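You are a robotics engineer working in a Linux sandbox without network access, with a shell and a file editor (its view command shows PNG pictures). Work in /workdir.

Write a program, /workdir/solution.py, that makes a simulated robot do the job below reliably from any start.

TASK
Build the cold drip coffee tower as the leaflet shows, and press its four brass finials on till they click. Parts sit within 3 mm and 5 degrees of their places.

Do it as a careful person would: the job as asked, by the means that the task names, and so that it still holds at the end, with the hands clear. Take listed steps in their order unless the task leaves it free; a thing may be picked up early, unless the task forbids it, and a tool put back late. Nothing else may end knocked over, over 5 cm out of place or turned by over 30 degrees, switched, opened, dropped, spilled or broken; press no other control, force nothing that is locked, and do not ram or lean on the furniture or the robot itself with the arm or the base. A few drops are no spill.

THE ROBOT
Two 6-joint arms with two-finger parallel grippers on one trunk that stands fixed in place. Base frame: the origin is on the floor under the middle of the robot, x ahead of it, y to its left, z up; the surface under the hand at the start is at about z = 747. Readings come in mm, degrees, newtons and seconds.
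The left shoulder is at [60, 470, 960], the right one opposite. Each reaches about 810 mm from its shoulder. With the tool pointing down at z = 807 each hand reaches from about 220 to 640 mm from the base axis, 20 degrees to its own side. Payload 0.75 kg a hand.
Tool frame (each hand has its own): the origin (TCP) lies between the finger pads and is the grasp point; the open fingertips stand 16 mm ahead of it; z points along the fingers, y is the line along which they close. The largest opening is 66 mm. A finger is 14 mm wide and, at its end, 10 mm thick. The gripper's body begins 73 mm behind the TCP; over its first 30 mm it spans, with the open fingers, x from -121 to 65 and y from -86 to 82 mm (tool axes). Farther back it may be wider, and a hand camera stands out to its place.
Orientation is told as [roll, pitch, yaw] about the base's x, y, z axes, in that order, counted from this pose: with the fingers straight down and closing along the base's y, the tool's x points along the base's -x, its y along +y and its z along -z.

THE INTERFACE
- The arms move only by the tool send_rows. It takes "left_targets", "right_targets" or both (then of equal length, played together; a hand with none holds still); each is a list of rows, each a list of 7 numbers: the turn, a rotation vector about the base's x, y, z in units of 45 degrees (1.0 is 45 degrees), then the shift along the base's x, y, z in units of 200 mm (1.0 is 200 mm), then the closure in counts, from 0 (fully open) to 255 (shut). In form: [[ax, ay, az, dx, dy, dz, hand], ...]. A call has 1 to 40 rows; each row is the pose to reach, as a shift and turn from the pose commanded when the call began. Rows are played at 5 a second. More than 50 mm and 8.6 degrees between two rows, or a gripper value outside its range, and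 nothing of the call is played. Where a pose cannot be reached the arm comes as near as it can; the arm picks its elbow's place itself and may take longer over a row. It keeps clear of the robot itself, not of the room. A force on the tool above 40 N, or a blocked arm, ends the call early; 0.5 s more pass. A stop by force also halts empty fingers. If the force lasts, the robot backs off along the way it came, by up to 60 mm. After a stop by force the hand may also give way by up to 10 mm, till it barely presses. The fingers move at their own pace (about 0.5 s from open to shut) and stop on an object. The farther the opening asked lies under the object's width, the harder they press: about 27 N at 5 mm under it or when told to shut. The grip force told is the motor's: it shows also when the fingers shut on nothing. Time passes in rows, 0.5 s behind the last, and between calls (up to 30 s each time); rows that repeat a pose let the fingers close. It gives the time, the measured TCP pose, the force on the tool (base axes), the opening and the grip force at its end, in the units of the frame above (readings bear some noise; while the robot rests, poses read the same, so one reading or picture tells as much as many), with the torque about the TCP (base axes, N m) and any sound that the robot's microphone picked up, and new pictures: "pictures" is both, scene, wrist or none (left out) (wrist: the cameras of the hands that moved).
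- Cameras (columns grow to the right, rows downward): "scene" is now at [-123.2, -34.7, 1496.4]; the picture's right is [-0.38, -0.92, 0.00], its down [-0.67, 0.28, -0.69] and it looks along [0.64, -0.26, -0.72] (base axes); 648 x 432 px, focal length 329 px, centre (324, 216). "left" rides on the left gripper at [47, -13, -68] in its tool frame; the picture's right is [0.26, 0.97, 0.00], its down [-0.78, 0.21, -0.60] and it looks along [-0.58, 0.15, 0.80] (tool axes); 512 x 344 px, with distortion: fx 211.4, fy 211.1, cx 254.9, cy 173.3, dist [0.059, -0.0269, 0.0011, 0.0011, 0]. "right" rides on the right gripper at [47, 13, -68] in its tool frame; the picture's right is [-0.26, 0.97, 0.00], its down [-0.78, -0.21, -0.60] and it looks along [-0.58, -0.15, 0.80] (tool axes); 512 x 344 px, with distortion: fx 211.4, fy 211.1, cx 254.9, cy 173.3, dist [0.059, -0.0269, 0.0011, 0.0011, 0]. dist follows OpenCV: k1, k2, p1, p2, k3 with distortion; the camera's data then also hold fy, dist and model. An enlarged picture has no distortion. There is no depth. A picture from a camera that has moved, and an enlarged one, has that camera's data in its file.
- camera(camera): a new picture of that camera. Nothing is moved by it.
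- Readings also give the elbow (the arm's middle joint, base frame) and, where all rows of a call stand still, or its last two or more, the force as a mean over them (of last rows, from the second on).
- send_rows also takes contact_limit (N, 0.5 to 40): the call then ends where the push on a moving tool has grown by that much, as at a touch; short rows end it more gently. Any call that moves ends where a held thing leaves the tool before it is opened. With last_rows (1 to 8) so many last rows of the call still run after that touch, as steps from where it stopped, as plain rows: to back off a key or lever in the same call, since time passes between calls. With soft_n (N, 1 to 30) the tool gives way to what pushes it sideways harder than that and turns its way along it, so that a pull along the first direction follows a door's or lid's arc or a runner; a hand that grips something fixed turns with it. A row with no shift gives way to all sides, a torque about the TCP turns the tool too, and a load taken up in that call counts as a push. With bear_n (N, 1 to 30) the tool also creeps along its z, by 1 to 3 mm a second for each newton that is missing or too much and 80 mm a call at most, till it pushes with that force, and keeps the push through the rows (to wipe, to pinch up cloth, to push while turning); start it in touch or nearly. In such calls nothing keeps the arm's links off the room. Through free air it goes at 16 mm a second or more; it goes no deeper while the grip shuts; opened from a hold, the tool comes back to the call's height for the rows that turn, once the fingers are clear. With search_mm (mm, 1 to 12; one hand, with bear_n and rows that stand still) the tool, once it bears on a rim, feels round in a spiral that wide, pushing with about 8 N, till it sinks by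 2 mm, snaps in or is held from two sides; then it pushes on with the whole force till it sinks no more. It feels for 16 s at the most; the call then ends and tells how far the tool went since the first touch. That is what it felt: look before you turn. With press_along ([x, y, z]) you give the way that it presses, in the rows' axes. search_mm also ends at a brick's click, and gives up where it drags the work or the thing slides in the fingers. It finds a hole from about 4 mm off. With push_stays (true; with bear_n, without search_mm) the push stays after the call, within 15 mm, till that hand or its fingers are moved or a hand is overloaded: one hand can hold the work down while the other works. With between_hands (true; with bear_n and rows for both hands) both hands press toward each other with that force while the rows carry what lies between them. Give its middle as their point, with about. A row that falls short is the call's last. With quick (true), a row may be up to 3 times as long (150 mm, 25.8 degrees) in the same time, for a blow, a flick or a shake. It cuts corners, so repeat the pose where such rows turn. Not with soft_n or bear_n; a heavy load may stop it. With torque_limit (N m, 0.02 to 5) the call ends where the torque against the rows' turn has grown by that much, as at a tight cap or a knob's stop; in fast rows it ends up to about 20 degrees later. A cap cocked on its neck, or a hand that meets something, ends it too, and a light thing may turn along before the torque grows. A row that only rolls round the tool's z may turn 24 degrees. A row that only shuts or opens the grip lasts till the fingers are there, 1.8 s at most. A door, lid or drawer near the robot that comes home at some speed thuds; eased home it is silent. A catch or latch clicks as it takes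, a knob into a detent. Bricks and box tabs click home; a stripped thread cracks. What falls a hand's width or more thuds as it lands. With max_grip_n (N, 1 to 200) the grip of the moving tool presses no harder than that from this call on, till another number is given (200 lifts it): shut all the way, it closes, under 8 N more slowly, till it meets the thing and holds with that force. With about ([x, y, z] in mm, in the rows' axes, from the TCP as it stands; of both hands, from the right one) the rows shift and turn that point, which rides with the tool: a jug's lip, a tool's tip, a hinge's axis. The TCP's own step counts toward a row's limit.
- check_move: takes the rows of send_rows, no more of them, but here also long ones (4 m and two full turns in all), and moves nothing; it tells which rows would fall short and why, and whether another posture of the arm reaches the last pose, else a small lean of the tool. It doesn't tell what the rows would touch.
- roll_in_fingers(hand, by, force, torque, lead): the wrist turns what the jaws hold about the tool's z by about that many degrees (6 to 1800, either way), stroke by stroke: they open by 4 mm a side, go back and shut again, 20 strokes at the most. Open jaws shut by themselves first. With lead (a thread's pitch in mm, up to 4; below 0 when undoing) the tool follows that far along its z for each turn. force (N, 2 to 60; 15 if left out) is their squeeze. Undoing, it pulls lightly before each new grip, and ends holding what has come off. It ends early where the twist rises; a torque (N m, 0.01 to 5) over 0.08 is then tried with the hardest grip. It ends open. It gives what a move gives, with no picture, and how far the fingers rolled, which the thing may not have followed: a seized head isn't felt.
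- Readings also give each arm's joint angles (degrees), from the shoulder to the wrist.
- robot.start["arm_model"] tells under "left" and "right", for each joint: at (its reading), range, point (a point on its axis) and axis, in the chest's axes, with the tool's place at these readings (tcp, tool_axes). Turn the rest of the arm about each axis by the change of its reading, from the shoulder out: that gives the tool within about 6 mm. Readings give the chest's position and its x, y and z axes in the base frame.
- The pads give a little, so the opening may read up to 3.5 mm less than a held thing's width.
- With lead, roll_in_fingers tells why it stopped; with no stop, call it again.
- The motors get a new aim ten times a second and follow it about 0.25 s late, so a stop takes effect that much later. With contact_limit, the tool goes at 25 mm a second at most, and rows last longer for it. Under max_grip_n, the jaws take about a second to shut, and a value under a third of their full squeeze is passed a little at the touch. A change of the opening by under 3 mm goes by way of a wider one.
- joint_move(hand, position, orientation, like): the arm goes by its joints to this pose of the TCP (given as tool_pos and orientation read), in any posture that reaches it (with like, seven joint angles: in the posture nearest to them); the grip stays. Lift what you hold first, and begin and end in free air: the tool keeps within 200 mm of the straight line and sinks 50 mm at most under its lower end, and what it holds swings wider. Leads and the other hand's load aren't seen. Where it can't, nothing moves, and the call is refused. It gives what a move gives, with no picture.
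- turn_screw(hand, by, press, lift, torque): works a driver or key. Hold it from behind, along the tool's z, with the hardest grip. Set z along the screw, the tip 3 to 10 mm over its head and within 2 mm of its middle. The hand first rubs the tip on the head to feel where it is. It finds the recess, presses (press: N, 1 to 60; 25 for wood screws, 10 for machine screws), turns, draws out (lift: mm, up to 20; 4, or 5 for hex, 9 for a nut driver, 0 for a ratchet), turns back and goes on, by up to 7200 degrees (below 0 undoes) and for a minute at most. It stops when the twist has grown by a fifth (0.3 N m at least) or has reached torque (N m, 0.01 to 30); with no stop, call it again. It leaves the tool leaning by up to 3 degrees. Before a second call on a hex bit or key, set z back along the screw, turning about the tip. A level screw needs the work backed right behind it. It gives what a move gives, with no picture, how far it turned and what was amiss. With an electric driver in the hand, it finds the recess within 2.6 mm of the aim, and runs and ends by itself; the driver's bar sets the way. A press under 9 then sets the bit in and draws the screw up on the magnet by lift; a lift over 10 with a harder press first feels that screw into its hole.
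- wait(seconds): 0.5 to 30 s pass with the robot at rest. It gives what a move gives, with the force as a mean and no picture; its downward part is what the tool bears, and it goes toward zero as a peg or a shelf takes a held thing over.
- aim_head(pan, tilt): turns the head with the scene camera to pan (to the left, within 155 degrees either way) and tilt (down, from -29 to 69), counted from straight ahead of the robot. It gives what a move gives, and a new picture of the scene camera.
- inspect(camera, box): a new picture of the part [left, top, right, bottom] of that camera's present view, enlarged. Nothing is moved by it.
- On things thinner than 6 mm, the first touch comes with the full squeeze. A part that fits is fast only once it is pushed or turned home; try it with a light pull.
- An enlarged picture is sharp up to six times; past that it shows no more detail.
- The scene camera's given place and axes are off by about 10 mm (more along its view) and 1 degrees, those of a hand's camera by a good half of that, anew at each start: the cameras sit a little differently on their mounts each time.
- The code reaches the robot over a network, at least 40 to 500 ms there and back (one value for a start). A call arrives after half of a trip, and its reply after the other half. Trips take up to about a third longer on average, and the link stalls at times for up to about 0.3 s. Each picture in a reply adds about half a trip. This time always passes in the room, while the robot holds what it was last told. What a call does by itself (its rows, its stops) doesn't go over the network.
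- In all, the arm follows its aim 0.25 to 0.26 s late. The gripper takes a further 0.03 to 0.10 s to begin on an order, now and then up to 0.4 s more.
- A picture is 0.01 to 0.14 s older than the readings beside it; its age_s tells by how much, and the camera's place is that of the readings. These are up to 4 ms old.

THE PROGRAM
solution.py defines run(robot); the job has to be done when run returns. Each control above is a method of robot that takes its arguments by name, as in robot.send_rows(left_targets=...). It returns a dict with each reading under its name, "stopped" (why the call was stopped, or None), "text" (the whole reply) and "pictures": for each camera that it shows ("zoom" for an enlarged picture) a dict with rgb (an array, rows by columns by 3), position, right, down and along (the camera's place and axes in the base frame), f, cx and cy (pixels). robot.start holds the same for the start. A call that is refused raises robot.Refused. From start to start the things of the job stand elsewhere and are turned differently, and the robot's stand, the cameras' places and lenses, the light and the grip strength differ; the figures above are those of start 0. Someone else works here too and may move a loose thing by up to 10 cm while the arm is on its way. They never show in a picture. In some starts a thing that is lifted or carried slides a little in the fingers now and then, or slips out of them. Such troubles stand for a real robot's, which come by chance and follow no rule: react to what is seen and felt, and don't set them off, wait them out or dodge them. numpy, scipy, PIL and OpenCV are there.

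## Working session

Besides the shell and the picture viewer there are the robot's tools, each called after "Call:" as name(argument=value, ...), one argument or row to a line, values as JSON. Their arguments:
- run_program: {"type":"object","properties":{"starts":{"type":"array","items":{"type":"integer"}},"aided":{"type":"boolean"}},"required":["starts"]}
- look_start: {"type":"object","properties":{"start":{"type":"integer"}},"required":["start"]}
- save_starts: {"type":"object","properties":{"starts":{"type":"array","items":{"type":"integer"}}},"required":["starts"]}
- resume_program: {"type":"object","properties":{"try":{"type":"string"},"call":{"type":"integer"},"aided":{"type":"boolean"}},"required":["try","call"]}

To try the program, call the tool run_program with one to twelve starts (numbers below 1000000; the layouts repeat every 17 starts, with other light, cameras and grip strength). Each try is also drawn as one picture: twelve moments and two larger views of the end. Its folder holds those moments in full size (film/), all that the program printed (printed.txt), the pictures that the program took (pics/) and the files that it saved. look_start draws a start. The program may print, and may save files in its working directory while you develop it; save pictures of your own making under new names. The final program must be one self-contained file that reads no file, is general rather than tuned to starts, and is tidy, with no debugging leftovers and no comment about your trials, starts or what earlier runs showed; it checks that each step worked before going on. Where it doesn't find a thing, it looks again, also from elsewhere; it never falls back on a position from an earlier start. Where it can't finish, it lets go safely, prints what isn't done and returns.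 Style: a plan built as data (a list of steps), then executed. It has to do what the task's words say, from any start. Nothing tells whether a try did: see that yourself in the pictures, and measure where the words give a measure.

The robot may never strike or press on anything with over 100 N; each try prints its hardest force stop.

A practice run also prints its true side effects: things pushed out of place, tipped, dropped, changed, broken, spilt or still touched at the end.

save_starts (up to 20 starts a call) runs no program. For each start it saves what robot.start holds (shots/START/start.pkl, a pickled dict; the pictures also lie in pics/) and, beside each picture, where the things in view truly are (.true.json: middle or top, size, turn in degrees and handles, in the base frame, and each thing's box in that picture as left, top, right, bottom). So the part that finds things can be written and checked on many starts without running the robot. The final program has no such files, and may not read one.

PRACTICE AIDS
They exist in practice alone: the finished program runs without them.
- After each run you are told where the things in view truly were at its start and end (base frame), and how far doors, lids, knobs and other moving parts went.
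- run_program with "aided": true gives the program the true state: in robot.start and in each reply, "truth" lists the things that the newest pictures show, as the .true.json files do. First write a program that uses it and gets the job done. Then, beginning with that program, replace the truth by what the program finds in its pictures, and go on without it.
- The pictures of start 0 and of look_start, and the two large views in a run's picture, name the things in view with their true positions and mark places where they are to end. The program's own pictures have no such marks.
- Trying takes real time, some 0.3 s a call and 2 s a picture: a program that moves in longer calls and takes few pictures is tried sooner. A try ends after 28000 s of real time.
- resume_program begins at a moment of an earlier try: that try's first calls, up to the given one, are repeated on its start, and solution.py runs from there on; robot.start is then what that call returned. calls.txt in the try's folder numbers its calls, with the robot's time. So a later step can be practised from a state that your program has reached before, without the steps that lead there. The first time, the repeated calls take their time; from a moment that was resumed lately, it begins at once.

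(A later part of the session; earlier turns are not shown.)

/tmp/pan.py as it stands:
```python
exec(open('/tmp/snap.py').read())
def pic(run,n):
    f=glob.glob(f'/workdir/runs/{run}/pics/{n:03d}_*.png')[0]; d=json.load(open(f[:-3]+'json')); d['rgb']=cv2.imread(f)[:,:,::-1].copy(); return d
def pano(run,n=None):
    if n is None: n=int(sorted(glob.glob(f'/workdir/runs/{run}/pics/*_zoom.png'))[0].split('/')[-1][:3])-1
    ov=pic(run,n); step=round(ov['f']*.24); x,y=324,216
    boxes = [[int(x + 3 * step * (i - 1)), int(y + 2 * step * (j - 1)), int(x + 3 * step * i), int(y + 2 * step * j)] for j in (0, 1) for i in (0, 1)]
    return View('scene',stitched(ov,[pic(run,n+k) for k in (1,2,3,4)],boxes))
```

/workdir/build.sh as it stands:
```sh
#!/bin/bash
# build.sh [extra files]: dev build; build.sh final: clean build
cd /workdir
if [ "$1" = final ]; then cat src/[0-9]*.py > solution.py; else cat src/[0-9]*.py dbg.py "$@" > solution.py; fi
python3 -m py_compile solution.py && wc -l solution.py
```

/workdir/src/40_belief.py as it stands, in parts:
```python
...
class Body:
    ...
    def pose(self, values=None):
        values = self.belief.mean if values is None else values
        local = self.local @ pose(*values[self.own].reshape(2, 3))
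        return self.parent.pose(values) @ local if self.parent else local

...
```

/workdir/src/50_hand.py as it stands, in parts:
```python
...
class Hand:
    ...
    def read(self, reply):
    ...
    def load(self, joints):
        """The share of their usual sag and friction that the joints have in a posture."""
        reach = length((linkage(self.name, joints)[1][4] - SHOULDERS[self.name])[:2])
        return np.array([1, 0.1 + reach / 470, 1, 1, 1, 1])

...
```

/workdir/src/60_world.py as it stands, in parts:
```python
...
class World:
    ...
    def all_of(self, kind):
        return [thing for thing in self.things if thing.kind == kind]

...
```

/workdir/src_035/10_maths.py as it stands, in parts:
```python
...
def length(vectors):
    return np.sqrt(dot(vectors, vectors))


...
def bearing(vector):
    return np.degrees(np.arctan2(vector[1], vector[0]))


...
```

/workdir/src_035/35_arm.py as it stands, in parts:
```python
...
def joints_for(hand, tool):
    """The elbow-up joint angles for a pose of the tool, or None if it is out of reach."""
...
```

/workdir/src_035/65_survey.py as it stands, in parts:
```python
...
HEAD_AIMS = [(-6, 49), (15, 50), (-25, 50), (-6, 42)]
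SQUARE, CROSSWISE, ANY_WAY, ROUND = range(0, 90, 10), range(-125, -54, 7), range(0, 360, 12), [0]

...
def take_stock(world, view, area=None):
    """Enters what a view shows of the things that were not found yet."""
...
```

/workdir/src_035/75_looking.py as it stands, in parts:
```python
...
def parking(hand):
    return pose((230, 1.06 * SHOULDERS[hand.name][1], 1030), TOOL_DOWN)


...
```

```bash
cd /workdir; sed -i 's/range(-125, -54, 7)/range(-139, -40, 7)/' src/65_survey.py; cat > /tmp/surv.py <<'E'
exec(open('/tmp/pan.py').read())
import types
for run in sorted(glob.glob('/workdir/runs/035_start*'))[int(_argv[1])::2]:
    name=run.split('/')[-1]
    first=load(sorted(glob.glob(run+'/state_*.pkl'))[0])
    w=load(sorted(glob.glob(run+'/state_*.pkl'))[0])
    w.things=[]; w.built={}
    for h in w.hands.values(): h.joints=joints_for(h.name,parking(h))
    v=pano(name); t=time.process_time()
    take_stock(w,v)
    out=[]
    for th in first.things:
        if th.kind in ('base','stand','rails','rack','carafe','lid','filter','chamber'):
            c=[x for x in w.things if x.kind==th.kind]
            out.append(f"{th.kind}:{'-' if not c else '%.0f/%.0f'%(length((c[0].pose()-th.pose())[:3,3]), bearing(c[0].pose()[:,0]))}")
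    print(name,' '.join(out),len(w.all_of('finial')),round(time.process_time()-t))
E
python3 /tmp/surv.py 0 > /tmp/s0.txt 2>&1 & python3 /tmp/surv.py 1 > /tmp/s1.txt 2>&1; wait; cat /tmp/s0.txt /tmp/s1.txt
```

```text
Still running in the background as job /tmp/bash_jobs.1000/7eef0be64e55 (pid 6636).
```

```bash
top -bn1 | head -15; cat /tmp/s0.txt /tmp/s1.txt
```

```text
top - 01:14:29 up  8:38,  0 users,  load average: 2.04, 1.90, 1.60
Tasks: 77 total, 3 running, 74 sleep, 0 d-sleep, 0 stopped, 0 zombie
%Cpu(s): 95.7 us,  2.1 sy,  0.0 ni,  0.0 id,  0.0 wa,  0.0 hi,  0.0 si,  2.1 st 
MiB Mem :   3987.3 total,   3257.5 free,    629.8 used,    371.4 buff/cache     
MiB Swap:      0.0 total,      0.0 free,      0.0 used.   3357.4 avail Mem 

  PID USER      PR  NI    VIRT    RES    SHR S  %CPU  %MEM     TIME+ COMMAND
 6640 agent     20   0  461848 161908  49444 R  94.2   4.0   9:23.52 python3.13
 6641 agent     20   0  462756 162748  49388 R  94.2   4.0   9:21.22 python3.13
 6771 agent     20   0    8484   5580   3324 R   4.7   0.1   0:00.01 top
    1 root      10 -10   68152  13532   9632 S   0.0   0.3   4:22.82 process_a+
    2 root      20   0       0      0      0 S   0.0   0.0   0:00.00 kthreadd
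    3 root      20   0       0      0      0 S   0.0   0.0   0:00.00 pool_work+
    4 root       0 -20       0      0      0 I   0.0   0.0   0:00.00 kworker/R+
    5 root       0 -20       0      0      0 I   0.0   0.0   0:00.00 kworker/R+
```

```bash
cat /tmp/s0.txt /tmp/s1.txt; cd /workdir; grep -h "cpu" runs/035_start182/log.txt | head -5
```

```text
035_start182 base:1/1 stand:1/-86 rails:0/-105 rack:1/-111 carafe:1/0 chamber:0/-0 lid:0/0 filter:1/-0 3 73
035_start184 base:0/66 stand:1/-85 rails:0/-89 rack:0/-89 carafe:0/0 chamber:1/0 lid:1/0 filter:0/-0 4 96
035_start186 base:0/81 stand:1/-88 rails:1/-98 rack:0/-93 carafe:0/0 chamber:0/-0 lid:1/-0 filter:0/0 4 107
035_start188 base:0/21 stand:1/-104 rails:0/-83 rack:1/-93 carafe:0/0 chamber:0/-0 lid:0/-0 filter:1/0 4 100
035_start190 base:0/0 stand:1/-72 rails:0/-97 rack:1/-94 carafe:1/-0 chamber:0/-0 lid:0/0 filter:1/-0 4 106
035_start192 base:0/36 stand:1/-95 rails:0/-89 rack:1/-85 carafe:0/0 chamber:0/0 lid:1/-0 filter:1/0 4 103
035_start183 base:0/15 stand:1/-90 rails:0/-87 rack:0/-106 carafe:1/0 chamber:0/0 lid:0/0 filter:0/0 4 81
035_start185 base:0/72 stand:1/-95 rails:0/-91 rack:0/-83 carafe:0/0 chamber:0/0 lid:1/-0 filter:0/0 4 102
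035_start187 base:0/12 stand:1/-95 rails:0/-89 rack:1/-90 carafe:0/0 chamber:1/0 lid:0/0 filter:1/0 4 106
035_start189 base:0/14 stand:1/-99 rails:0/-85 rack:1/-108 carafe:0/0 chamber:0/-0 lid:0/-0 filter:1/0 4 101
035_start191 base:0/35 stand:1/-86 rails:0/-97 rack:1/-90 carafe:0/0 chamber:0/0 lid:0/-0 filter:1/-0 4 102
035_start198 base:0/76 stand:1/-90 rails:1/-102 rack:1/-90 carafe:0/-0 chamber:1/0 lid:0/0 filter:1/0 4 99
>> find_hidden  (cpu 114)
>> bring carafe (cpu 134)
>> pick carafe right tilt 20 h 30 jaw 66.0 cost 4.3 at [ 336.2 -302.   747.8] (cpu 139)
>> place carafe seat [412.2  13.9 767.1] (cpu 140)
>> bring long pillars (cpu 148)
```

```bash
cd /workdir; awk 'length>120{print FILENAME": "FNR}' src/*; ./build.sh; rm -rf src_036; cp -r src src_036
```

```text
2161 solution.py
```

Call:
run_program(
  starts=[200,201,202,203,204,205,206,207,208,209,210,211],
)

```text
start 200: the program ran to its end; ended at 1809 s after 912 calls; force stops 0; side effects: none; picture: runs/036_start200/film.png
truly, at the start (base frame, mm): tower base middle [467.0, -13.0, 765.0], turned -74.0 degrees; long pillar middle [678.0, -245.0, 823.0], turned -105.0 degrees; short pillar middle [627.0, -231.0, 799.0], turned -105.0 degrees; long pillar middle [664.0, -293.0, 823.0], turned -105.0 degrees; short pillar middle [614.0, -279.0, 799.0], turned -105.0 degrees; long pillar middle [651.0, -341.0, 823.0], turned -105.0 degrees; short pillar middle [601.0, -327.0, 799.0], turned -105.0 degrees; long pillar middle [638.0, -389.0, 823.0], turned -105.0 degrees; short pillar middle [588.0, -376.0, 799.0], turned -105.0 degrees; square wooden plate middle [445.0, 179.0, 766.0], turned -87.0 degrees; square wooden plate middle [605.0, 187.0, 766.0], turned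 -87.0 degrees; small glass carafe middle [400.0, -283.0, 779.0], turned 150.0 degrees; coffee chamber middle [646.0, -112.0, 784.0], turned -170.0 degrees; white filter middle [352.0, -387.0, 770.0], turned -50.0 degrees; blue water jar middle [505.0, -296.0, 819.0], turned -90.0 degrees; wooden jar lid middle [431.0, -476.0, 760.0], turned 65.0 degrees
truly, at the end (base frame, mm): tower base middle [467.0, -13.0, 765.0], turned -74.0 degrees; long pillar middle [434.0, -72.0, 833.0], turned -76.0 degrees; long pillar middle [408.0, 20.0, 833.0], turned -65.0 degrees; short pillar middle [434.0, -72.0, 925.0], turned -43.0 degrees; long pillar middle [526.0, -46.0, 833.0], turned -77.0 degrees; short pillar middle [408.0, 21.0, 925.0], turned -124.0 degrees; long pillar middle [500.0, 46.0, 833.0], turned -65.0 degrees; short pillar middle [500.0, 46.0, 925.0], turned -134.0 degrees; square wooden plate middle [467.0, -12.0, 878.0], turned -74.0 degrees; square wooden plate middle [467.0, -12.0, 954.0], turned -164.0 degrees; small glass carafe middle [467.0, -11.0, 799.0], turned -165.0 degrees; coffee chamber middle [467.0, -12.0, 876.0], turned -175.0 degrees; white filter middle [466.0, -12.0, 884.0], turned 35.0 degrees; blue water jar middle [466.0, -12.0, 973.0], turned -55.0 degrees; wooden jar lid middle [467.0, -13.0, 1025.0], turned 114.0 degrees; drip needle middle [467.0, -13.0, 1001.0], turned -55.0 degrees
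Setback: the finial is not where it was.
The tower is built.
calls 912 t 1808.9 cpu 401 MB 183

start 201: the program ran to its end; ended at 2186 s after 1010 calls; force stops 0; side effects: none; picture: runs/036_start201/film.png
truly, at the start (base frame, mm): tower base middle [425.0, -40.0, 765.0], turned 155.0 degrees; long pillar middle [605.0, -215.0, 823.0], turned -90.0 degrees; short pillar middle [553.0, -215.0, 799.0], turned -90.0 degrees; long pillar middle [605.0, -265.0, 823.0], turned -90.0 degrees; short pillar middle [553.0, -265.0, 799.0], turned -90.0 degrees; long pillar middle [606.0, -315.0, 823.0], turned -90.0 degrees; short pillar middle [554.0, -315.0, 799.0], turned -90.0 degrees; long pillar middle [606.0, -365.0, 823.0], turned -90.0 degrees; short pillar middle [554.0, -365.0, 799.0], turned -90.0 degrees; square wooden plate middle [377.0, 182.0, 766.0], turned -89.0 degrees; square wooden plate middle [537.0, 184.0, 766.0], turned -89.0 degrees; small glass carafe middle [713.0, -284.0, 779.0], turned 152.0 degrees; coffee chamber middle [576.0, -49.0, 784.0], turned 98.0 degrees; white filter middle [568.0, -447.0, 770.0], turned 73.0 degrees; blue water jar middle [460.0, -291.0, 819.0], turned -85.0 degrees; wooden jar lid middle [340.0, -255.0, 760.0], turned 76.0 degrees
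truly, at the end (base frame, mm): tower base middle [425.0, -39.0, 765.0], turned 155.0 degrees; short pillar middle [450.0, -102.0, 925.0], turned -125.0 degrees; long pillar middle [362.0, -63.0, 833.0], turned -114.0 degrees; short pillar middle [362.0, -63.0, 925.0], turned -115.0 degrees; long pillar middle [449.0, -103.0, 833.0], turned -64.0 degrees; short pillar middle [402.0, 24.0, 925.0], turned -114.0 degrees; long pillar middle [402.0, 24.0, 833.0], turned -74.0 degrees; square wooden plate middle [425.0, -39.0, 954.0], turned -24.0 degrees; square wooden plate middle [425.0, -39.0, 878.0], turned -115.0 degrees; small glass carafe middle [426.0, -38.0, 799.0], turned -85.0 degrees; coffee chamber middle [425.0, -38.0, 876.0], turned 44.0 degrees; white filter middle [424.0, -39.0, 884.0], turned 108.0 degrees; blue water jar middle [425.0, -38.0, 973.0], turned -65.0 degrees; wooden jar lid middle [426.0, -38.0, 1025.0], turned 77.0 degrees; drip needle middle [425.0, -38.0, 1001.0], turned -115.0 degrees; brass finial middle [450.0, -102.0, 969.0], turned 21.0 degrees
Setback: joint_move was refused: it found no way there; nothing moved.
Setback: the lid is not where it was.
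The tower is built.
calls 1009 t 2185.8 cpu 512 MB 183

start 202: the program ran to its end; ended at 1639 s after 857 calls; force stops 0; side effects: none; picture: runs/036_start202/film.png
truly, at the start (base frame, mm): tower base middle [474.0, -47.0, 765.0], turned 71.0 degrees; long pillar middle [597.0, -230.0, 823.0], turned -83.0 degrees; short pillar middle [545.0, -236.0, 799.0], turned -83.0 degrees; long pillar middle [603.0, -280.0, 823.0], turned -83.0 degrees; short pillar middle [551.0, -286.0, 799.0], turned -83.0 degrees; long pillar middle [608.0, -330.0, 823.0], turned -83.0 degrees; short pillar middle [557.0, -336.0, 799.0], turned -83.0 degrees; long pillar middle [614.0, -379.0, 823.0], turned -83.0 degrees; short pillar middle [563.0, -385.0, 799.0], turned -83.0 degrees; square wooden plate middle [396.0, 142.0, 766.0], turned -92.0 degrees; square wooden plate middle [556.0, 137.0, 766.0], turned -92.0 degrees; small glass carafe middle [567.0, -496.0, 779.0], turned 151.0 degrees; coffee chamber middle [692.0, -203.0, 784.0], turned 110.0 degrees; white filter middle [323.0, -385.0, 770.0], turned 77.0 degrees; blue water jar middle [405.0, -315.0, 819.0], turned -96.0 degrees; wooden jar lid middle [297.0, -39.0, 760.0], turned -12.0 degrees
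truly, at the end (base frame, mm): tower base middle [474.0, -47.0, 765.0], turned 71.0 degrees; long pillar middle [414.0, -77.0, 833.0], turned -69.0 degrees; short pillar middle [414.0, -77.0, 925.0], turned -71.0 degrees; long pillar middle [505.0, -108.0, 833.0], turned -98.0 degrees; short pillar middle [505.0, -107.0, 925.0], turned -79.0 degrees; long pillar middle [444.0, 14.0, 833.0], turned -78.0 degrees; short pillar middle [445.0, 14.0, 925.0], turned -68.0 degrees; square wooden plate middle [475.0, -47.0, 954.0], turned -108.0 degrees; square wooden plate middle [474.0, -46.0, 878.0], turned -109.0 degrees; small glass carafe middle [475.0, -46.0, 799.0], turned -155.0 degrees; coffee chamber middle [475.0, -46.0, 876.0], turned 131.0 degrees; white filter middle [475.0, -47.0, 884.0], turned 139.0 degrees; blue water jar middle [475.0, -47.0, 973.0], turned -56.0 degrees; wooden jar lid middle [475.0, -47.0, 1025.0], turned 53.0 degrees; drip needle middle [474.0, -47.0, 1001.0], turned -88.0 degrees; brass finial middle [414.0, -77.0, 969.0], turned 104.0 degrees
Setback: the carafe is not where it was.
The tower is built.
calls 857 t 1639.0 cpu 425 MB 183

start 203: the program ran to its end; ended at 1629 s after 857 calls; force stops 0; side effects: none; picture: runs/036_start203/film.png
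truly, at the start (base frame, mm): tower base middle [538.0, 1.0, 765.0], turned -99.0 degrees; long pillar middle [674.0, -136.0, 823.0], turned -93.0 degrees; short pillar middle [622.0, -133.0, 799.0], turned -93.0 degrees; long pillar middle [672.0, -186.0, 823.0], turned -93.0 degrees; short pillar middle [620.0, -183.0, 799.0], turned -93.0 degrees; long pillar middle [669.0, -236.0, 823.0], turned -93.0 degrees; short pillar middle [617.0, -233.0, 799.0], turned -93.0 degrees; long pillar middle [667.0, -286.0, 823.0], turned -93.0 degrees; short pillar middle [615.0, -283.0, 799.0], turned -93.0 degrees; square wooden plate middle [386.0, 236.0, 766.0], turned -98.0 degrees; square wooden plate middle [544.0, 212.0, 766.0], turned -98.0 degrees; small glass carafe middle [298.0, -372.0, 779.0], turned -91.0 degrees; coffee chamber middle [567.0, -367.0, 784.0], turned 79.0 degrees; white filter middle [467.0, -384.0, 770.0], turned 156.0 degrees; blue water jar middle [386.0, -251.0, 819.0], turned -89.0 degrees; wooden jar lid middle [344.0, -64.0, 760.0], turned -81.0 degrees
truly, at the end (base frame, mm): tower base middle [538.0, 1.0, 765.0], turned -99.0 degrees; long pillar middle [484.0, -39.0, 833.0], turned -88.0 degrees; short pillar middle [484.0, -39.0, 925.0], turned -100.0 degrees; short pillar middle [499.0, 56.0, 925.0], turned -50.0 degrees; long pillar middle [499.0, 56.0, 833.0], turned -57.0 degrees; square wooden plate middle [539.0, 1.0, 954.0], turned -9.0 degrees; square wooden plate middle [538.0, 1.0, 878.0], turned -99.0 degrees; small glass carafe middle [539.0, 2.0, 799.0], turned -141.0 degrees; coffee chamber middle [538.0, 1.0, 876.0], turned 169.0 degrees; white filter middle [538.0, 1.0, 884.0], turned 117.0 degrees; blue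 water jar middle [538.0, 2.0, 973.0], turned -19.0 degrees; wooden jar lid middle [539.0, 2.0, 1025.0], turned -119.0 degrees; drip needle middle [539.0, 2.0, 1001.0], turned -78.0 degrees; brass finial middle [579.0, -54.0, 969.0], turned 176.0 degrees; brass finial middle [594.0, 41.0, 969.0], turned 163.0 degrees; brass finial middle [499.0, 56.0, 969.0], turned -24.0 degrees
The tower is built.
calls 857 t 1628.7 cpu 379 MB 183

start 204: the program ran to its end; ended at 1874 s after 937 calls; force stops 0; side effects: none; picture: runs/036_start204/film.png
truly, at the start (base frame, mm): tower base middle [418.0, -111.0, 765.0], turned 102.0 degrees; long pillar middle [614.0, -304.0, 823.0], turned -90.0 degrees; short pillar middle [562.0, -305.0, 799.0], turned -90.0 degrees; long pillar middle [614.0, -354.0, 823.0], turned -90.0 degrees; short pillar middle [562.0, -355.0, 799.0], turned -90.0 degrees; long pillar middle [614.0, -404.0, 823.0], turned -90.0 degrees; short pillar middle [562.0, -405.0, 799.0], turned -90.0 degrees; long pillar middle [615.0, -454.0, 823.0], turned -90.0 degrees; short pillar middle [563.0, -455.0, 799.0], turned -90.0 degrees; square wooden plate middle [385.0, 72.0, 766.0], turned -88.0 degrees; square wooden plate middle [545.0, 78.0, 766.0], turned -88.0 degrees; small glass carafe middle [298.0, -554.0, 779.0], turned 147.0 degrees; coffee chamber middle [592.0, -178.0, 784.0], turned -43.0 degrees; white filter middle [325.0, -326.0, 770.0], turned 116.0 degrees; blue water jar middle [454.0, -379.0, 819.0], turned -95.0 degrees; wooden jar lid middle [471.0, -534.0, 760.0], turned 165.0 degrees
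truly, at the end (base frame, mm): tower base middle [418.0, -111.0, 765.0], turned 102.0 degrees; long pillar middle [382.0, -169.0, 833.0], turned -67.0 degrees; short pillar middle [382.0, -169.0, 925.0], turned -58.0 degrees; long pillar middle [361.0, -75.0, 833.0], turned -77.0 degrees; short pillar middle [361.0, -75.0, 925.0], turned -97.0 degrees; long pillar middle [475.0, -148.0, 833.0], turned -87.0 degrees; long pillar middle [454.0, -54.0, 833.0], turned -77.0 degrees; short pillar middle [455.0, -54.0, 925.0], turned -91.0 degrees; square wooden plate middle [418.0, -111.0, 878.0], turned -168.0 degrees; square wooden plate middle [418.0, -111.0, 954.0], turned -77.0 degrees; small glass carafe middle [419.0, -111.0, 799.0], turned -140.0 degrees; coffee chamber middle [418.0, -111.0, 876.0], turned -21.0 degrees; white filter middle [417.0, -111.0, 884.0], turned 129.0 degrees; blue water jar middle [418.0, -112.0, 973.0], turned -58.0 degrees; wooden jar lid middle [418.0, -112.0, 1025.0], turned -152.0 degrees; drip needle middle [418.0, -112.0, 1001.0], turned -57.0 degrees
Setback: something is in the way of the right arm.
Setback: the left arm was stopped: stopped in row 11 (left hand): the held thing left the tool; the commanded pose is now the measured one.
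The finial has slipped out.
Setback: the lid is not where it was.
The tower is built.
calls 937 t 1873.5 cpu 473 MB 183

start 205: the program ran to its end; ended at 2004 s after 870 calls; force stops 0; side effects: none; picture: runs/036_start205/film.png
truly, at the start (base frame, mm): tower base middle [477.0, 60.0, 765.0], turned -69.0 degrees; long pillar middle [647.0, -108.0, 823.0], turned -93.0 degrees; short pillar middle [595.0, -105.0, 799.0], turned -93.0 degrees; long pillar middle [644.0, -158.0, 823.0], turned -93.0 degrees; short pillar middle [593.0, -155.0, 799.0], turned -93.0 degrees; long pillar middle [642.0, -208.0, 823.0], turned -93.0 degrees; short pillar middle [590.0, -205.0, 799.0], turned -93.0 degrees; long pillar middle [639.0, -258.0, 823.0], turned -93.0 degrees; short pillar middle [587.0, -255.0, 799.0], turned -93.0 degrees; square wooden plate middle [480.0, 244.0, 766.0], turned -83.0 degrees; square wooden plate middle [639.0, 264.0, 766.0], turned -83.0 degrees; small glass carafe middle [507.0, -396.0, 779.0], turned -173.0 degrees; coffee chamber middle [719.0, -269.0, 784.0], turned -85.0 degrees; white filter middle [360.0, -86.0, 770.0], turned -1.0 degrees; blue water jar middle [463.0, -193.0, 819.0], turned -105.0 degrees; wooden jar lid middle [642.0, -365.0, 760.0], turned -180.0 degrees
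truly, at the end (base frame, mm): tower base middle [477.0, 60.0, 765.0], turned -69.0 degrees; long pillar middle [505.0, 122.0, 833.0], turned -50.0 degrees; short pillar middle [540.0, 33.0, 925.0], turned -60.0 degrees; long pillar middle [450.0, -2.0, 833.0], turned -70.0 degrees; short pillar middle [450.0, -1.0, 925.0], turned -100.0 degrees; long pillar middle [416.0, 88.0, 833.0], turned -70.0 degrees; short pillar middle [416.0, 88.0, 925.0], turned -128.0 degrees; short pillar middle [505.0, 122.0, 925.0], turned -128.0 degrees; square wooden plate middle [478.0, 60.0, 878.0], turned -69.0 degrees; square wooden plate middle [478.0, 60.0, 954.0], turned -69.0 degrees; small glass carafe middle [478.0, 61.0, 799.0], turned -112.0 degrees; coffee chamber middle [478.0, 61.0, 876.0], turned -53.0 degrees; white filter middle [477.0, 60.0, 884.0], turned -9.0 degrees; blue water jar middle [477.0, 60.0, 973.0], turned -19.0 degrees; wooden jar lid middle [478.0, 60.0, 1025.0], turned 163.0 degrees; drip needle middle [478.0, 60.0, 1001.0], turned -80.0 degrees
The tower is built.
calls 870 t 2004.2 cpu 376 MB 183

start 206: the program ran to its end; ended at 1957 s after 864 calls; force stops 0; side effects: none; picture: runs/036_start206/film.png
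truly, at the start (base frame, mm): tower base middle [436.0, -54.0, 765.0], turned 14.0 degrees; long pillar middle [729.0, -185.0, 823.0], turned -108.0 degrees; short pillar middle [680.0, -168.0, 799.0], turned -108.0 degrees; long pillar middle [713.0, -232.0, 823.0], turned -108.0 degrees; short pillar middle [664.0, -216.0, 799.0], turned -108.0 degrees; long pillar middle [698.0, -280.0, 823.0], turned -108.0 degrees; short pillar middle [648.0, -263.0, 799.0], turned -108.0 degrees; long pillar middle [682.0, -327.0, 823.0], turned -108.0 degrees; short pillar middle [633.0, -311.0, 799.0], turned -108.0 degrees; square wooden plate middle [385.0, 179.0, 766.0], turned -86.0 degrees; square wooden plate middle [545.0, 191.0, 766.0], turned -86.0 degrees; small glass carafe middle [447.0, -457.0, 779.0], turned -152.0 degrees; coffee chamber middle [582.0, 13.0, 784.0], turned -157.0 degrees; white filter middle [358.0, -225.0, 770.0], turned 14.0 degrees; blue water jar middle [479.0, -307.0, 819.0], turned -100.0 degrees; wooden jar lid middle [369.0, -341.0, 760.0], turned -71.0 degrees
truly, at the end (base frame, mm): tower base middle [436.0, -54.0, 765.0], turned 14.0 degrees; long pillar middle [401.0, -113.0, 833.0], turned -13.0 degrees; short pillar middle [402.0, -113.0, 925.0], turned -88.0 degrees; long pillar middle [378.0, -19.0, 833.0], turned -5.0 degrees; short pillar middle [378.0, -19.0, 925.0], turned -65.0 degrees; long pillar middle [494.0, -89.0, 833.0], turned -75.0 degrees; short pillar middle [494.0, -90.0, 925.0], turned -86.0 degrees; long pillar middle [471.0, 4.0, 833.0], turned -66.0 degrees; short pillar middle [471.0, 4.0, 925.0], turned -76.0 degrees; square wooden plate middle [436.0, -54.0, 954.0], turned -166.0 degrees;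 square wooden plate middle [436.0, -54.0, 878.0], turned -166.0 degrees; small glass carafe middle [437.0, -54.0, 799.0], turned -127.0 degrees; coffee chamber middle [436.0, -54.0, 876.0], turned -142.0 degrees; white filter middle [436.0, -54.0, 884.0], turned 38.0 degrees; blue water jar middle [436.0, -54.0, 973.0], turned -76.0 degrees; wooden jar lid middle [436.0, -54.0, 1025.0], turned -48.0 degrees
Setback: the long pillar is not where it was.
The tower is built.
calls 864 t 1956.3 cpu 397 MB 183

start 207: the program ran to its end; ended at 1674 s after 903 calls; force stops 0; side effects: none; picture: runs/036_start207/film.png
truly, at the start (base frame, mm): tower base middle [430.0, -30.0, 765.0], turned -90.0 degrees; long pillar middle [743.0, -104.0, 823.0], turned -94.0 degrees; short pillar middle [692.0, -101.0, 799.0], turned -94.0 degrees; long pillar middle [740.0, -154.0, 823.0], turned -94.0 degrees; short pillar middle [688.0, -151.0, 799.0], turned -94.0 degrees; long pillar middle [737.0, -204.0, 823.0], turned -94.0 degrees; short pillar middle [685.0, -201.0, 799.0], turned -94.0 degrees; long pillar middle [734.0, -254.0, 823.0], turned -94.0 degrees; short pillar middle [682.0, -251.0, 799.0], turned -94.0 degrees; square wooden plate middle [374.0, 247.0, 766.0], turned -98.0 degrees; square wooden plate middle [532.0, 226.0, 766.0], turned -98.0 degrees; small glass carafe middle [349.0, -341.0, 779.0], turned -127.0 degrees; coffee chamber middle [302.0, 24.0, 784.0], turned -117.0 degrees; white filter middle [487.0, 105.0, 770.0], turned -2.0 degrees; blue water jar middle [510.0, -306.0, 819.0], turned -72.0 degrees; wooden jar lid middle [383.0, -174.0, 760.0], turned -93.0 degrees
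truly, at the end (base frame, mm): tower base middle [430.0, -30.0, 765.0], turned -90.0 degrees; long pillar middle [383.0, -78.0, 833.0], turned -71.0 degrees; short pillar middle [383.0, -77.0, 925.0], turned -142.0 degrees; long pillar middle [478.0, -78.0, 833.0], turned -59.0 degrees; short pillar middle [479.0, -78.0, 925.0], turned -81.0 degrees; long pillar middle [382.0, 18.0, 833.0], turned -119.0 degrees; short pillar middle [382.0, 19.0, 925.0], turned -62.0 degrees; long pillar middle [478.0, 18.0, 833.0], turned -70.0 degrees; short pillar middle [478.0, 18.0, 925.0], turned -59.0 degrees; square wooden plate middle [430.0, -30.0, 954.0], turned -180.0 degrees; square wooden plate middle [430.0, -30.0, 878.0], turned 180.0 degrees; small glass carafe middle [431.0, -29.0, 799.0], turned -118.0 degrees; coffee chamber middle [431.0, -29.0, 876.0], turned -98.0 degrees; white filter middle [430.0, -29.0, 884.0], turned 21.0 degrees; blue water jar middle [430.0, -29.0, 973.0], turned -42.0 degrees; wooden jar lid middle [431.0, -28.0, 1025.0], turned -67.0 degrees
Setback: the filter is not where it was.
The tower is built.
calls 903 t 1674.2 cpu 382 MB 183

start 208: the program ran to its end; ended at 1588 s after 859 calls; force stops 0; side effects: none; picture: runs/036_start208/film.png
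truly, at the start (base frame, mm): tower base middle [488.0, 68.0, 765.0], turned -146.0 degrees; long pillar middle [664.0, -86.0, 823.0], turned -90.0 degrees; short pillar middle [612.0, -86.0, 799.0], turned -90.0 degrees; long pillar middle [664.0, -136.0, 823.0], turned -90.0 degrees; short pillar middle [612.0, -136.0, 799.0], turned -90.0 degrees; long pillar middle [664.0, -186.0, 823.0], turned -90.0 degrees; short pillar middle [612.0, -186.0, 799.0], turned -90.0 degrees; long pillar middle [664.0, -236.0, 823.0], turned -90.0 degrees; short pillar middle [612.0, -236.0, 799.0], turned -90.0 degrees; square wooden plate middle [367.0, 279.0, 766.0], turned -97.0 degrees; square wooden plate middle [526.0, 260.0, 766.0], turned -97.0 degrees; small glass carafe middle [353.0, -375.0, 779.0], turned -70.0 degrees; coffee chamber middle [611.0, -332.0, 784.0], turned 135.0 degrees; white filter middle [536.0, -102.0, 770.0], turned 108.0 degrees; blue water jar middle [417.0, -235.0, 819.0], turned -86.0 degrees; wooden jar lid middle [316.0, -86.0, 760.0], turned -27.0 degrees
truly, at the end (base frame, mm): tower base middle [488.0, 68.0, 765.0], turned -146.0 degrees; long pillar middle [500.0, 135.0, 833.0], turned -35.0 degrees; short pillar middle [476.0, 2.0, 925.0], turned -76.0 degrees; long pillar middle [476.0, 2.0, 833.0], turned -75.0 degrees; short pillar middle [422.0, 81.0, 925.0], turned -65.0 degrees; long pillar middle [422.0, 81.0, 833.0], turned -55.0 degrees; long pillar middle [555.0, 56.0, 833.0], turned -85.0 degrees; short pillar middle [500.0, 134.0, 925.0], turned -75.0 degrees; square wooden plate middle [488.0, 69.0, 878.0], turned -145.0 degrees; square wooden plate middle [488.0, 68.0, 954.0], turned -146.0 degrees; small glass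 carafe middle [489.0, 69.0, 799.0], turned -96.0 degrees; coffee chamber middle [488.0, 69.0, 876.0], turned 109.0 degrees; white filter middle [487.0, 69.0, 884.0], turned 62.0 degrees; blue water jar middle [487.0, 68.0, 973.0], turned -57.0 degrees; wooden jar lid middle [488.0, 69.0, 1025.0], turned -62.0 degrees; drip needle middle [487.0, 68.0, 1001.0], turned -65.0 degrees
Setback: the lid is not where it was.
The tower is built.
calls 859 t 1588.0 cpu 365 MB 183

start 209: the program ran to its end; ended at 1663 s after 851 calls; force stops 0; side effects: none; picture: runs/036_start209/film.png
truly, at the start (base frame, mm): tower base middle [424.0, 62.0, 765.0], turned 36.0 degrees; long pillar middle [635.0, -50.0, 823.0], turned -85.0 degrees; short pillar middle [583.0, -55.0, 799.0], turned -85.0 degrees; long pillar middle [639.0, -100.0, 823.0], turned -85.0 degrees; short pillar middle [588.0, -105.0, 799.0], turned -85.0 degrees; long pillar middle [644.0, -150.0, 823.0], turned -85.0 degrees; short pillar middle [592.0, -154.0, 799.0], turned -85.0 degrees; long pillar middle [649.0, -200.0, 823.0], turned -85.0 degrees; short pillar middle [597.0, -204.0, 799.0], turned -85.0 degrees; square wooden plate middle [408.0, 306.0, 766.0], turned -89.0 degrees; square wooden plate middle [568.0, 310.0, 766.0], turned -89.0 degrees; small glass carafe middle [311.0, -323.0, 779.0], turned 59.0 degrees; coffee chamber middle [555.0, -319.0, 784.0], turned -176.0 degrees; white filter middle [347.0, -242.0, 770.0], turned -97.0 degrees; blue water jar middle [444.0, -206.0, 819.0], turned -95.0 degrees; wooden jar lid middle [316.0, -139.0, 760.0], turned -97.0 degrees
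truly, at the end (base frame, mm): tower base middle [424.0, 62.0, 765.0], turned 36.0 degrees; long pillar middle [414.0, -5.0, 833.0], turned -85.0 degrees; short pillar middle [413.0, -5.0, 925.0], turned -65.0 degrees; long pillar middle [357.0, 73.0, 833.0], turned -65.0 degrees; short pillar middle [357.0, 73.0, 925.0], turned -54.0 degrees; long pillar middle [435.0, 130.0, 833.0], turned -54.0 degrees; short pillar middle [435.0, 129.0, 925.0], turned -124.0 degrees; square wooden plate middle [424.0, 62.0, 954.0], turned -144.0 degrees; square wooden plate middle [424.0, 63.0, 878.0], turned -144.0 degrees; small glass carafe middle [424.0, 64.0, 799.0], turned 146.0 degrees; coffee chamber middle [424.0, 63.0, 876.0], turned -129.0 degrees; blue water jar middle [423.0, 63.0, 973.0], turned -4.0 degrees; wooden jar lid middle [424.0, 63.0, 1025.0], turned -65.0 degrees; drip needle middle [424.0, 63.0, 1001.0], turned -73.0 degrees; brass finial middle [413.0, -5.0, 969.0], turned 163.0 degrees; brass finial middle [435.0, 129.0, 969.0], turned -74.0 degrees
The tower is built.
calls 851 t 1662.9 cpu 374 MB 183

start 210: the program ran to its end; ended at 1596 s after 829 calls; force stops 0; side effects: none; picture: runs/036_start210/film.png
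truly, at the start (base frame, mm): tower base middle [459.0, 74.0, 765.0], turned -180.0 degrees; long pillar middle [657.0, -126.0, 823.0], turned -84.0 degrees; short pillar middle [605.0, -132.0, 799.0], turned -84.0 degrees; long pillar middle [663.0, -176.0, 823.0], turned -84.0 degrees; short pillar middle [611.0, -182.0, 799.0], turned -84.0 degrees; long pillar middle [668.0, -226.0, 823.0], turned -84.0 degrees; short pillar middle [617.0, -231.0, 799.0], turned -84.0 degrees; long pillar middle [674.0, -275.0, 823.0], turned -84.0 degrees; short pillar middle [622.0, -281.0, 799.0], turned -84.0 degrees; square wooden plate middle [440.0, 244.0, 766.0], turned -92.0 degrees; square wooden plate middle [600.0, 239.0, 766.0], turned -92.0 degrees; small glass carafe middle [400.0, -289.0, 779.0], turned 25.0 degrees; coffee chamber middle [305.0, -197.0, 784.0], turned 58.0 degrees; white filter middle [461.0, -404.0, 770.0], turned -95.0 degrees; blue water jar middle [509.0, -276.0, 819.0], turned -92.0 degrees; wooden jar lid middle [384.0, -441.0, 760.0], turned -4.0 degrees
truly, at the end (base frame, mm): tower base middle [459.0, 74.0, 765.0], turned -180.0 degrees; long pillar middle [411.0, 26.0, 833.0], turned -60.0 degrees; short pillar middle [412.0, 122.0, 925.0], turned 11.0 degrees; short pillar middle [412.0, 26.0, 925.0], turned -30.0 degrees; long pillar middle [411.0, 122.0, 833.0], turned -40.0 degrees; short pillar middle [508.0, 26.0, 925.0], turned -118.0 degrees; square wooden plate middle [460.0, 74.0, 954.0], turned -90.0 degrees; square wooden plate middle [460.0, 73.0, 878.0], turned -90.0 degrees; small glass carafe middle [460.0, 74.0, 799.0], turned 74.0 degrees; coffee chamber middle [459.0, 73.0, 876.0], turned 97.0 degrees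; white filter middle [459.0, 73.0, 884.0], turned -58.0 degrees; blue water jar middle [459.0, 75.0, 973.0], turned 1.0 degrees; wooden jar lid middle [460.0, 75.0, 1025.0], turned 31.0 degrees; drip needle middle [460.0, 74.0, 1001.0], turned -53.0 degrees; brass finial middle [412.0, 122.0, 969.0], turned 59.0 degrees; brass finial middle [412.0, 26.0, 969.0], turned -154.0 degrees
The tower is built.
calls 829 t 1596.2 cpu 368 MB 183

start 211: the program ran to its end; ended at 1740 s after 841 calls; force stops 0; side effects: none; picture: runs/036_start211/film.png
truly, at the start (base frame, mm): tower base middle [431.0, -8.0, 765.0], turned 76.0 degrees; long pillar middle [635.0, -195.0, 823.0], turned -90.0 degrees; short pillar middle [583.0, -195.0, 799.0], turned -90.0 degrees; long pillar middle [635.0, -245.0, 823.0], turned -90.0 degrees; short pillar middle [583.0, -245.0, 799.0], turned -90.0 degrees; long pillar middle [635.0, -295.0, 823.0], turned -90.0 degrees; short pillar middle [583.0, -295.0, 799.0], turned -90.0 degrees; long pillar middle [635.0, -345.0, 823.0], turned -90.0 degrees; short pillar middle [583.0, -345.0, 799.0], turned -90.0 degrees; square wooden plate middle [408.0, 184.0, 766.0], turned -87.0 degrees; square wooden plate middle [568.0, 192.0, 766.0], turned -87.0 degrees; small glass carafe middle [380.0, -236.0, 779.0], turned 120.0 degrees; coffee chamber middle [465.0, -416.0, 784.0], turned 12.0 degrees; white filter middle [625.0, -64.0, 770.0], turned -2.0 degrees; blue water jar middle [505.0, -296.0, 819.0], turned -90.0 degrees; wooden jar lid middle [590.0, 15.0, 760.0], turned 91.0 degrees
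truly, at the end (base frame, mm): tower base middle [431.0, -8.0, 765.0], turned 76.0 degrees; long pillar middle [373.0, -42.0, 833.0], turned -66.0 degrees; short pillar middle [489.0, 28.0, 925.0], turned -5.0 degrees; short pillar middle [466.0, -66.0, 925.0], turned -5.0 degrees; long pillar middle [396.0, 51.0, 833.0], turned -69.0 degrees; short pillar middle [373.0, -42.0, 925.0], turned -44.0 degrees; long pillar middle [489.0, 27.0, 833.0], turned -64.0 degrees; short pillar middle [396.0, 51.0, 925.0], turned -124.0 degrees; square wooden plate middle [430.0, -7.0, 954.0], turned -14.0 degrees; square wooden plate middle [430.0, -7.0, 878.0], turned -104.0 degrees; small glass carafe middle [432.0, -7.0, 799.0], turned 105.0 degrees; coffee chamber middle [431.0, -8.0, 876.0], turned 45.0 degrees; white filter middle [430.0, -8.0, 884.0], turned 4.0 degrees; blue water jar middle [430.0, -7.0, 973.0], turned -65.0 degrees; wooden jar lid middle [431.0, -6.0, 1025.0], turned 77.0 degrees; drip needle middle [431.0, -7.0, 1001.0], turned -114.0 degrees
The tower is built.
calls 841 t 1739.5 cpu 403 MB 183
```

```bash
cd /workdir; for r in runs/036_start*; do echo $r snaps $(grep -c "snap" $r/log.txt) $(grep "FREE needle" $r/log.txt | tail -1 | cut -c1-70); done; grep -n -B12 -A14 "REFUSED" runs/036_start201/log.txt | cut -c1-200
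```

```text
runs/036_start200 snaps 4 == FREE needle q0.67 part-seat [-0.3 0.4 -0. ] lean 0.9 corr [-0.8
runs/036_start201 snaps 4 == FREE needle q0.73 part-seat [ 1.4 -0.3 0.7] lean 1.2 corr [-0.3
runs/036_start202 snaps 4 == FREE needle q0.65 part-seat [1.5 1. 0.2] lean 1.6 corr [-1.4 0.
runs/036_start203 snaps 4 == FREE needle q0.61 part-seat [0.8 2.4 0.6] lean 1.7 corr [-2.2 0.
runs/036_start204 snaps 4 == FREE needle q0.82 part-seat [-0.5 -0.2 0.5] lean 0.8 corr [-0.1
runs/036_start205 snaps 4 == FREE needle q0.59 part-seat [ 1.4 0.5 -0.1] lean 1.3 corr [-0.5
runs/036_start206 snaps 4 == FREE needle q0.73 part-seat [-1.4 -1.2 0.4] lean 1.5 corr [ 2.1
runs/036_start207 snaps 4 == FREE needle q0.77 part-seat [-0.7 0.9 0.4] lean 1.1 corr [-1.5
runs/036_start208 snaps 4 == FREE needle q0.63 part-seat [1.1 2.3 0.6] lean 2.0 corr [-2. 1.
runs/036_start209 snaps 4 == FREE needle q0.63 part-seat [-0.1 0.7 0.3] lean 0.4 corr [-0.6
runs/036_start210 snaps 4 == FREE needle q0.77 part-seat [ 0.6 -0.3 0.3] lean 0.3 corr [ 0.7
runs/036_start211 snaps 4 == FREE needle q0.73 part-seat [-0.4 -1. 0.5] lean 0.8 corr [ 1.2
225-#197 t422 send r x4 p[429.6 -34.1 821.4] F[-3.9 -1.6  1.5] g56.8 31.5  
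226-#198 t424 send r x4 p[429.5 -34.3 821.2] F[-1.5 -3.   1.8] g56.8 32.0  
227-#199 t426 send r x4 p[429.4 -34.  821.3] F[-0.6  0.8  1.3] g56.8 32.5  
228-#200 t428 send r x5 p[429.6 -33.  821.5] F[-0.9 -3.2  7.2] g56.8 32.3  
229-#201 t430 send r x5 p[430.4 -32.1 821.7] F[-11.7 -10.8  13.6] g56.8 31.6  
230-#202 t432 send r x6 p[430.9 -31.4 821.9] F[-5.8 -6.8 12.5] g56.8 31.8  
231-  [203] left f714: base 0.50/0.0/0.0 caraf 0.74/2.9/3.2
232-  [204] scene f1921: base 0.50/0.1/0.0 caraf 0.63/0.4/0.7
233-  [205] right f211: base 0.60/1.0/0.1 caraf 0.48/0.2/0.1
234-  == held carafe q0.74 part-seat [0.9 1.1 2.7] lean 2.7 corr [-15.1  -0.5   4.5  -0.5  18.2   1.8]
235-#206 t437 send r x6 p[430.8 -30.3 822.5] F[-1.8 -0.7  0.5] g56.8 32.2  
236-#207 t439 send r x7 p[431.8 -30.9 835.2] F[ 2.9  3.5 -7.3] g56.8 32.2  
237:REFUSED joint_move was refused: it found no way there; nothing moved
238-!! Setback in place joint_move was refused: it found no way there; nothing moved
239-#208 t442 wait  
240-#209 t444 join l x0 p[258.1 216.6 952. ] F[-0.7 -0.2 -1.8] g66.0 0.1  
241-#210 t445 join r x0 p[432.3 -30.4 837.6] F[ 2.   1.1 -2. ] g56.8 31.5  
242->> place carafe seat [429.1 -34.  766.8] (cpu 174)
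243-#211 t451 send r x26 p[429.2 -34.8 843. ] F[2.2 2.  3.5] g56.8 31.6  
244-  [212] left f662: base 0.50/0.2/0.0 caraf 0.72/0.6/0.3
245-  [213] scene f1762: base 0.53/0.1/0.0 caraf 0.83/1.4/1.1
246-  [214] right f211: base 0.69/1.5/0.1 caraf 0.53/0.6/0.3
247-  == held carafe q0.83 part-seat [ 1.5 -0.8 22.8] lean 0.7 corr [-14.5  -0.9   5.   -0.9  16.7   2.1]
248-#215 t456 send r x6 p[428.1 -33.4 829.7] F[-1.2 -2.1  2.2] g56.8 31.5  
249-  [216] left f694: base 0.50/0.0/0.0 caraf 0.70/0.1/0.2
250-  [217] scene f1870: base 0.49/0.0/0.0 caraf 0.78/0.4/0.3
251-  [218] right f211: base 0.63/0.4/0.0 caraf 0.52/0.2/0.2
```

```bash
cd /workdir; grep -n -B14 -A12 "in the way" runs/036_start204/log.txt | cut -c1-220 | head -60; echo; grep -E -n "^>> (p|f)|!!|guesses|pinned" runs/036_start206/log.txt | cut -c1-200 | head -30
```

```text
755-  [641] right f211: hand 0.64/0.0/0.0 finia 0.65/0.3/0.0
756-#642 t1261 send r x6 p[327.6 211.5 773.9] F[ -4.4 -11.2   4.2] g33.3 0.0  
757-  [643] right f211: hand 0.69/0.0/0.0 finia 0.55/0.2/0.0
758-#644 t1263 send r x5 p[327.4 211.1 769.2] F[ -6.2 -14.    5.6] g33.3 0.1  
759-#645 t1264 send r x4 p[326.4 210.4 768. ] F[ -6.5 -14.9   2.1] g33.3 0.1  
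760-#646 t1266 send r x4 p[326.2 210.8 768.3] F[ 3.7  8.5 -0.4] g33.3 0.1  
761-#647 t1268 send r x8 p[325.9 210.8 768. ] F[ 2.2  5.8 -0.1] g16.9 27.6  
762-#648 t1271 send r x13 p[326.1 209.2 826.7] F[ 8.3 21.4 -6. ] g16.9 27.0  
763-  [649] right f211: finia 0.59/2.3/1.3
764->> place finial seat [ 469.3 -150.4  959.1] (cpu 350)
765-#650 t1276 send l x17 p[ 250.1  139.7 1080.9] F[-2.7  5.8 -3. ] g65.9 0.0  
766-#651 t1279 send r x40 p[326.1 214.3 911.6] F[-0.4 -2.2 -6. ] g16.9 27.6  
767-#652 t1282 send r x11 p[324.  173.7 927.2] F[1.8 2.4 2.4] g16.9 27.4  
768-#653 t1283 join r x0 p[323.5 173.4 926.7] F[-1.7 -1.9 -2.2] g16.9 27.4  
769:!! Setback in place something is in the way of the right arm
770-#654 t1286 wait  
771-#655 t1287 join l x0 p[ 249.1  137.  1083.1] F[ 0.9 -1.2 -0.7] g65.9 0.1  
772-#656 t1288 join r x0 p[323.7 173.6 927.3] F[ 1.3  1.2 -1.3] g16.9 27.6  
773->> place finial seat [ 469.3 -150.4  959.1] (cpu 351)
774-#657 t1293 send l x23 p[ 223.5  494.3 1026.6] F[6.7 1.4 4.2] g65.9 0.1  
775-#658 t1303 send r x40 p[ 471.8 -160.7 1080.2] F[14.9  6.6  2.8] g16.9 26.9  
776-#659 t1306 send r x11 p[ 471.4 -161.8 1009.8] F[ 0.7 -0.1  3.9] g16.9 27.4  
777-#660 t1310 send l x17 p[ 250.3  139.7 1079.8] F[-3.2  6.2 -3.4] g65.9 0.1  
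778-  [661] left f1160: plate 0.43/0.5/0.1 short 0.51/0.1/0.0 short 0.63/0.2/0.0 short 0.65/0.0/0.0 finia 0.65/0.2/0.1 finia 0.47/0.9/1.2
779-  [662] scene f1891: plate 0.72/0.0/0.0 plate 0.44/0.1/0.0 short 0.65/0.3/0.1 short 0.61/0.0/0.0 short 0.77/0.1/0.0 finia 0.77/0.1/0.1 finia 0.84/1.9/0.5
780-  [663] right f211: plate 0.44/0.4/0.1 short 0.48/0.2/0.0 short 0.52/0.2/0.0 finia 0.55/0.4/0.3
781-  == held finial q0.85 part-seat [ 0.2 -3.2 27.3] lean 0.4 corr [-0.6  0.6 -0.7 -1.   1.2  0.1]

44:>> find_hidden  (cpu 75)
46:>> pick carafe right tilt 20 h 30 jaw 66.0 cost 3.8 at [ 449.6 -456.8  747. ] (cpu 91)
60:>> place carafe seat [435.1 -52.7 767. ] (cpu 92)
96:>> pick long pillar right tilt 28 h 81 jaw 33 cost 2.1 at [ 682.9 -321.8  756.6] (cpu 102)
110:>> place long pillar seat [467.    7.4 767. ] (cpu 104)
141:>> pick long pillar right tilt 35 h 81 jaw 33 cost 2.3 at [ 697.8 -274.6  756.7] (cpu 113)
155:>> place long pillar seat [490.9 -85.6 767.1] (cpu 114)
188:>> pick long pillar right tilt 41 h 81 jaw 33 cost 3.3 at [ 714.1 -227.5  756.7] (cpu 126)
205:>> place long pillar seat [373.6 -17.1 767. ] (cpu 127)
237:>> pick long pillar right tilt 58 h 97 jaw 35 cost 4.9 at [ 729.5 -179.8  756.5] (cpu 137)
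255:!! Setback in pick the long pillar is not where it was
256:!! Setback in bring the long pillar is not where it was
260:>> find_again long pillar (cpu 139)
263:  guesses [223] scene 0.88[ 730. -180.  757.]L0 0.88[ 726. -181.  757.]L0 0.88[ 737. -183.  749.]L0 0.73[ 757. -187.  756.]L90 0.62[ 877. -211.  756.]L90 (cpu 144)
264:>> pin_down [ 729.6 -180.2  822.8]
267:  guesses [224] scene 0.88[ 726. -181.  757.]L0 0.88[ 729. -180.  757.]L0 0.87[ 737. -183.  749.]L0 0.55[ 723. -180.  749.]L0 0.52[ 712. -178.  757.]L0 (cpu 146)
268:  guesses [227] right 0.83[ 735. -179.  749.]L0 0.79[ 729. -180.  757.]L0 0.79[ 726. -182.  757.]L0 0.56[ 814. -150.  764.]L90 0.54[ 722. -184.  749.]L0 (cpu 148)
278:  == pinned True [ 733. -181.  754.]L1
281:>> pick long pillar right tilt 46 h 81 jaw 33 cost 6.4 at [ 732.6 -180.9  754.2] (cpu 151)
297:>> place long pillar seat [ 397.3 -109.9  767.2] (cpu 153)
333:>> pick plate left tilt 20 h -3 jaw 58 cost 1.8 at [538.  195.6 760.7] (cpu 161)
347:>> place plate seat [431.4 -50.5 873. ] (cpu 162)
377:>> pick chamber left tilt 46 h 60 jaw 60 cost 4.6 at [576.7  18.1 747.1] (cpu 177)
392:>> place chamber seat [431.3 -50.5 839.4] (cpu 179)
427:>> pick filter right tilt 10 h 39.5 jaw 28.6 cost 0.9 at [ 354.9 -222.8  748.1] (cpu 191)
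441:>> place filter seat [432.1 -51.  861. ] (cpu 192)
471:>> pick short pillar right tilt 28 h 36 jaw 33 cost 1.8 at [ 630.5 -306.4  756.6] (cpu 211)
485:>> place short pillar seat [466.    7.7 882.3] (cpu 213)
515:>> pick short pillar right tilt 28 h 36 jaw 33 cost 1.7 at [ 644.8 -260.2  756.5] (cpu 227)
531:>> place short pillar seat [490.2 -85.4 883. ] (cpu 229)
```

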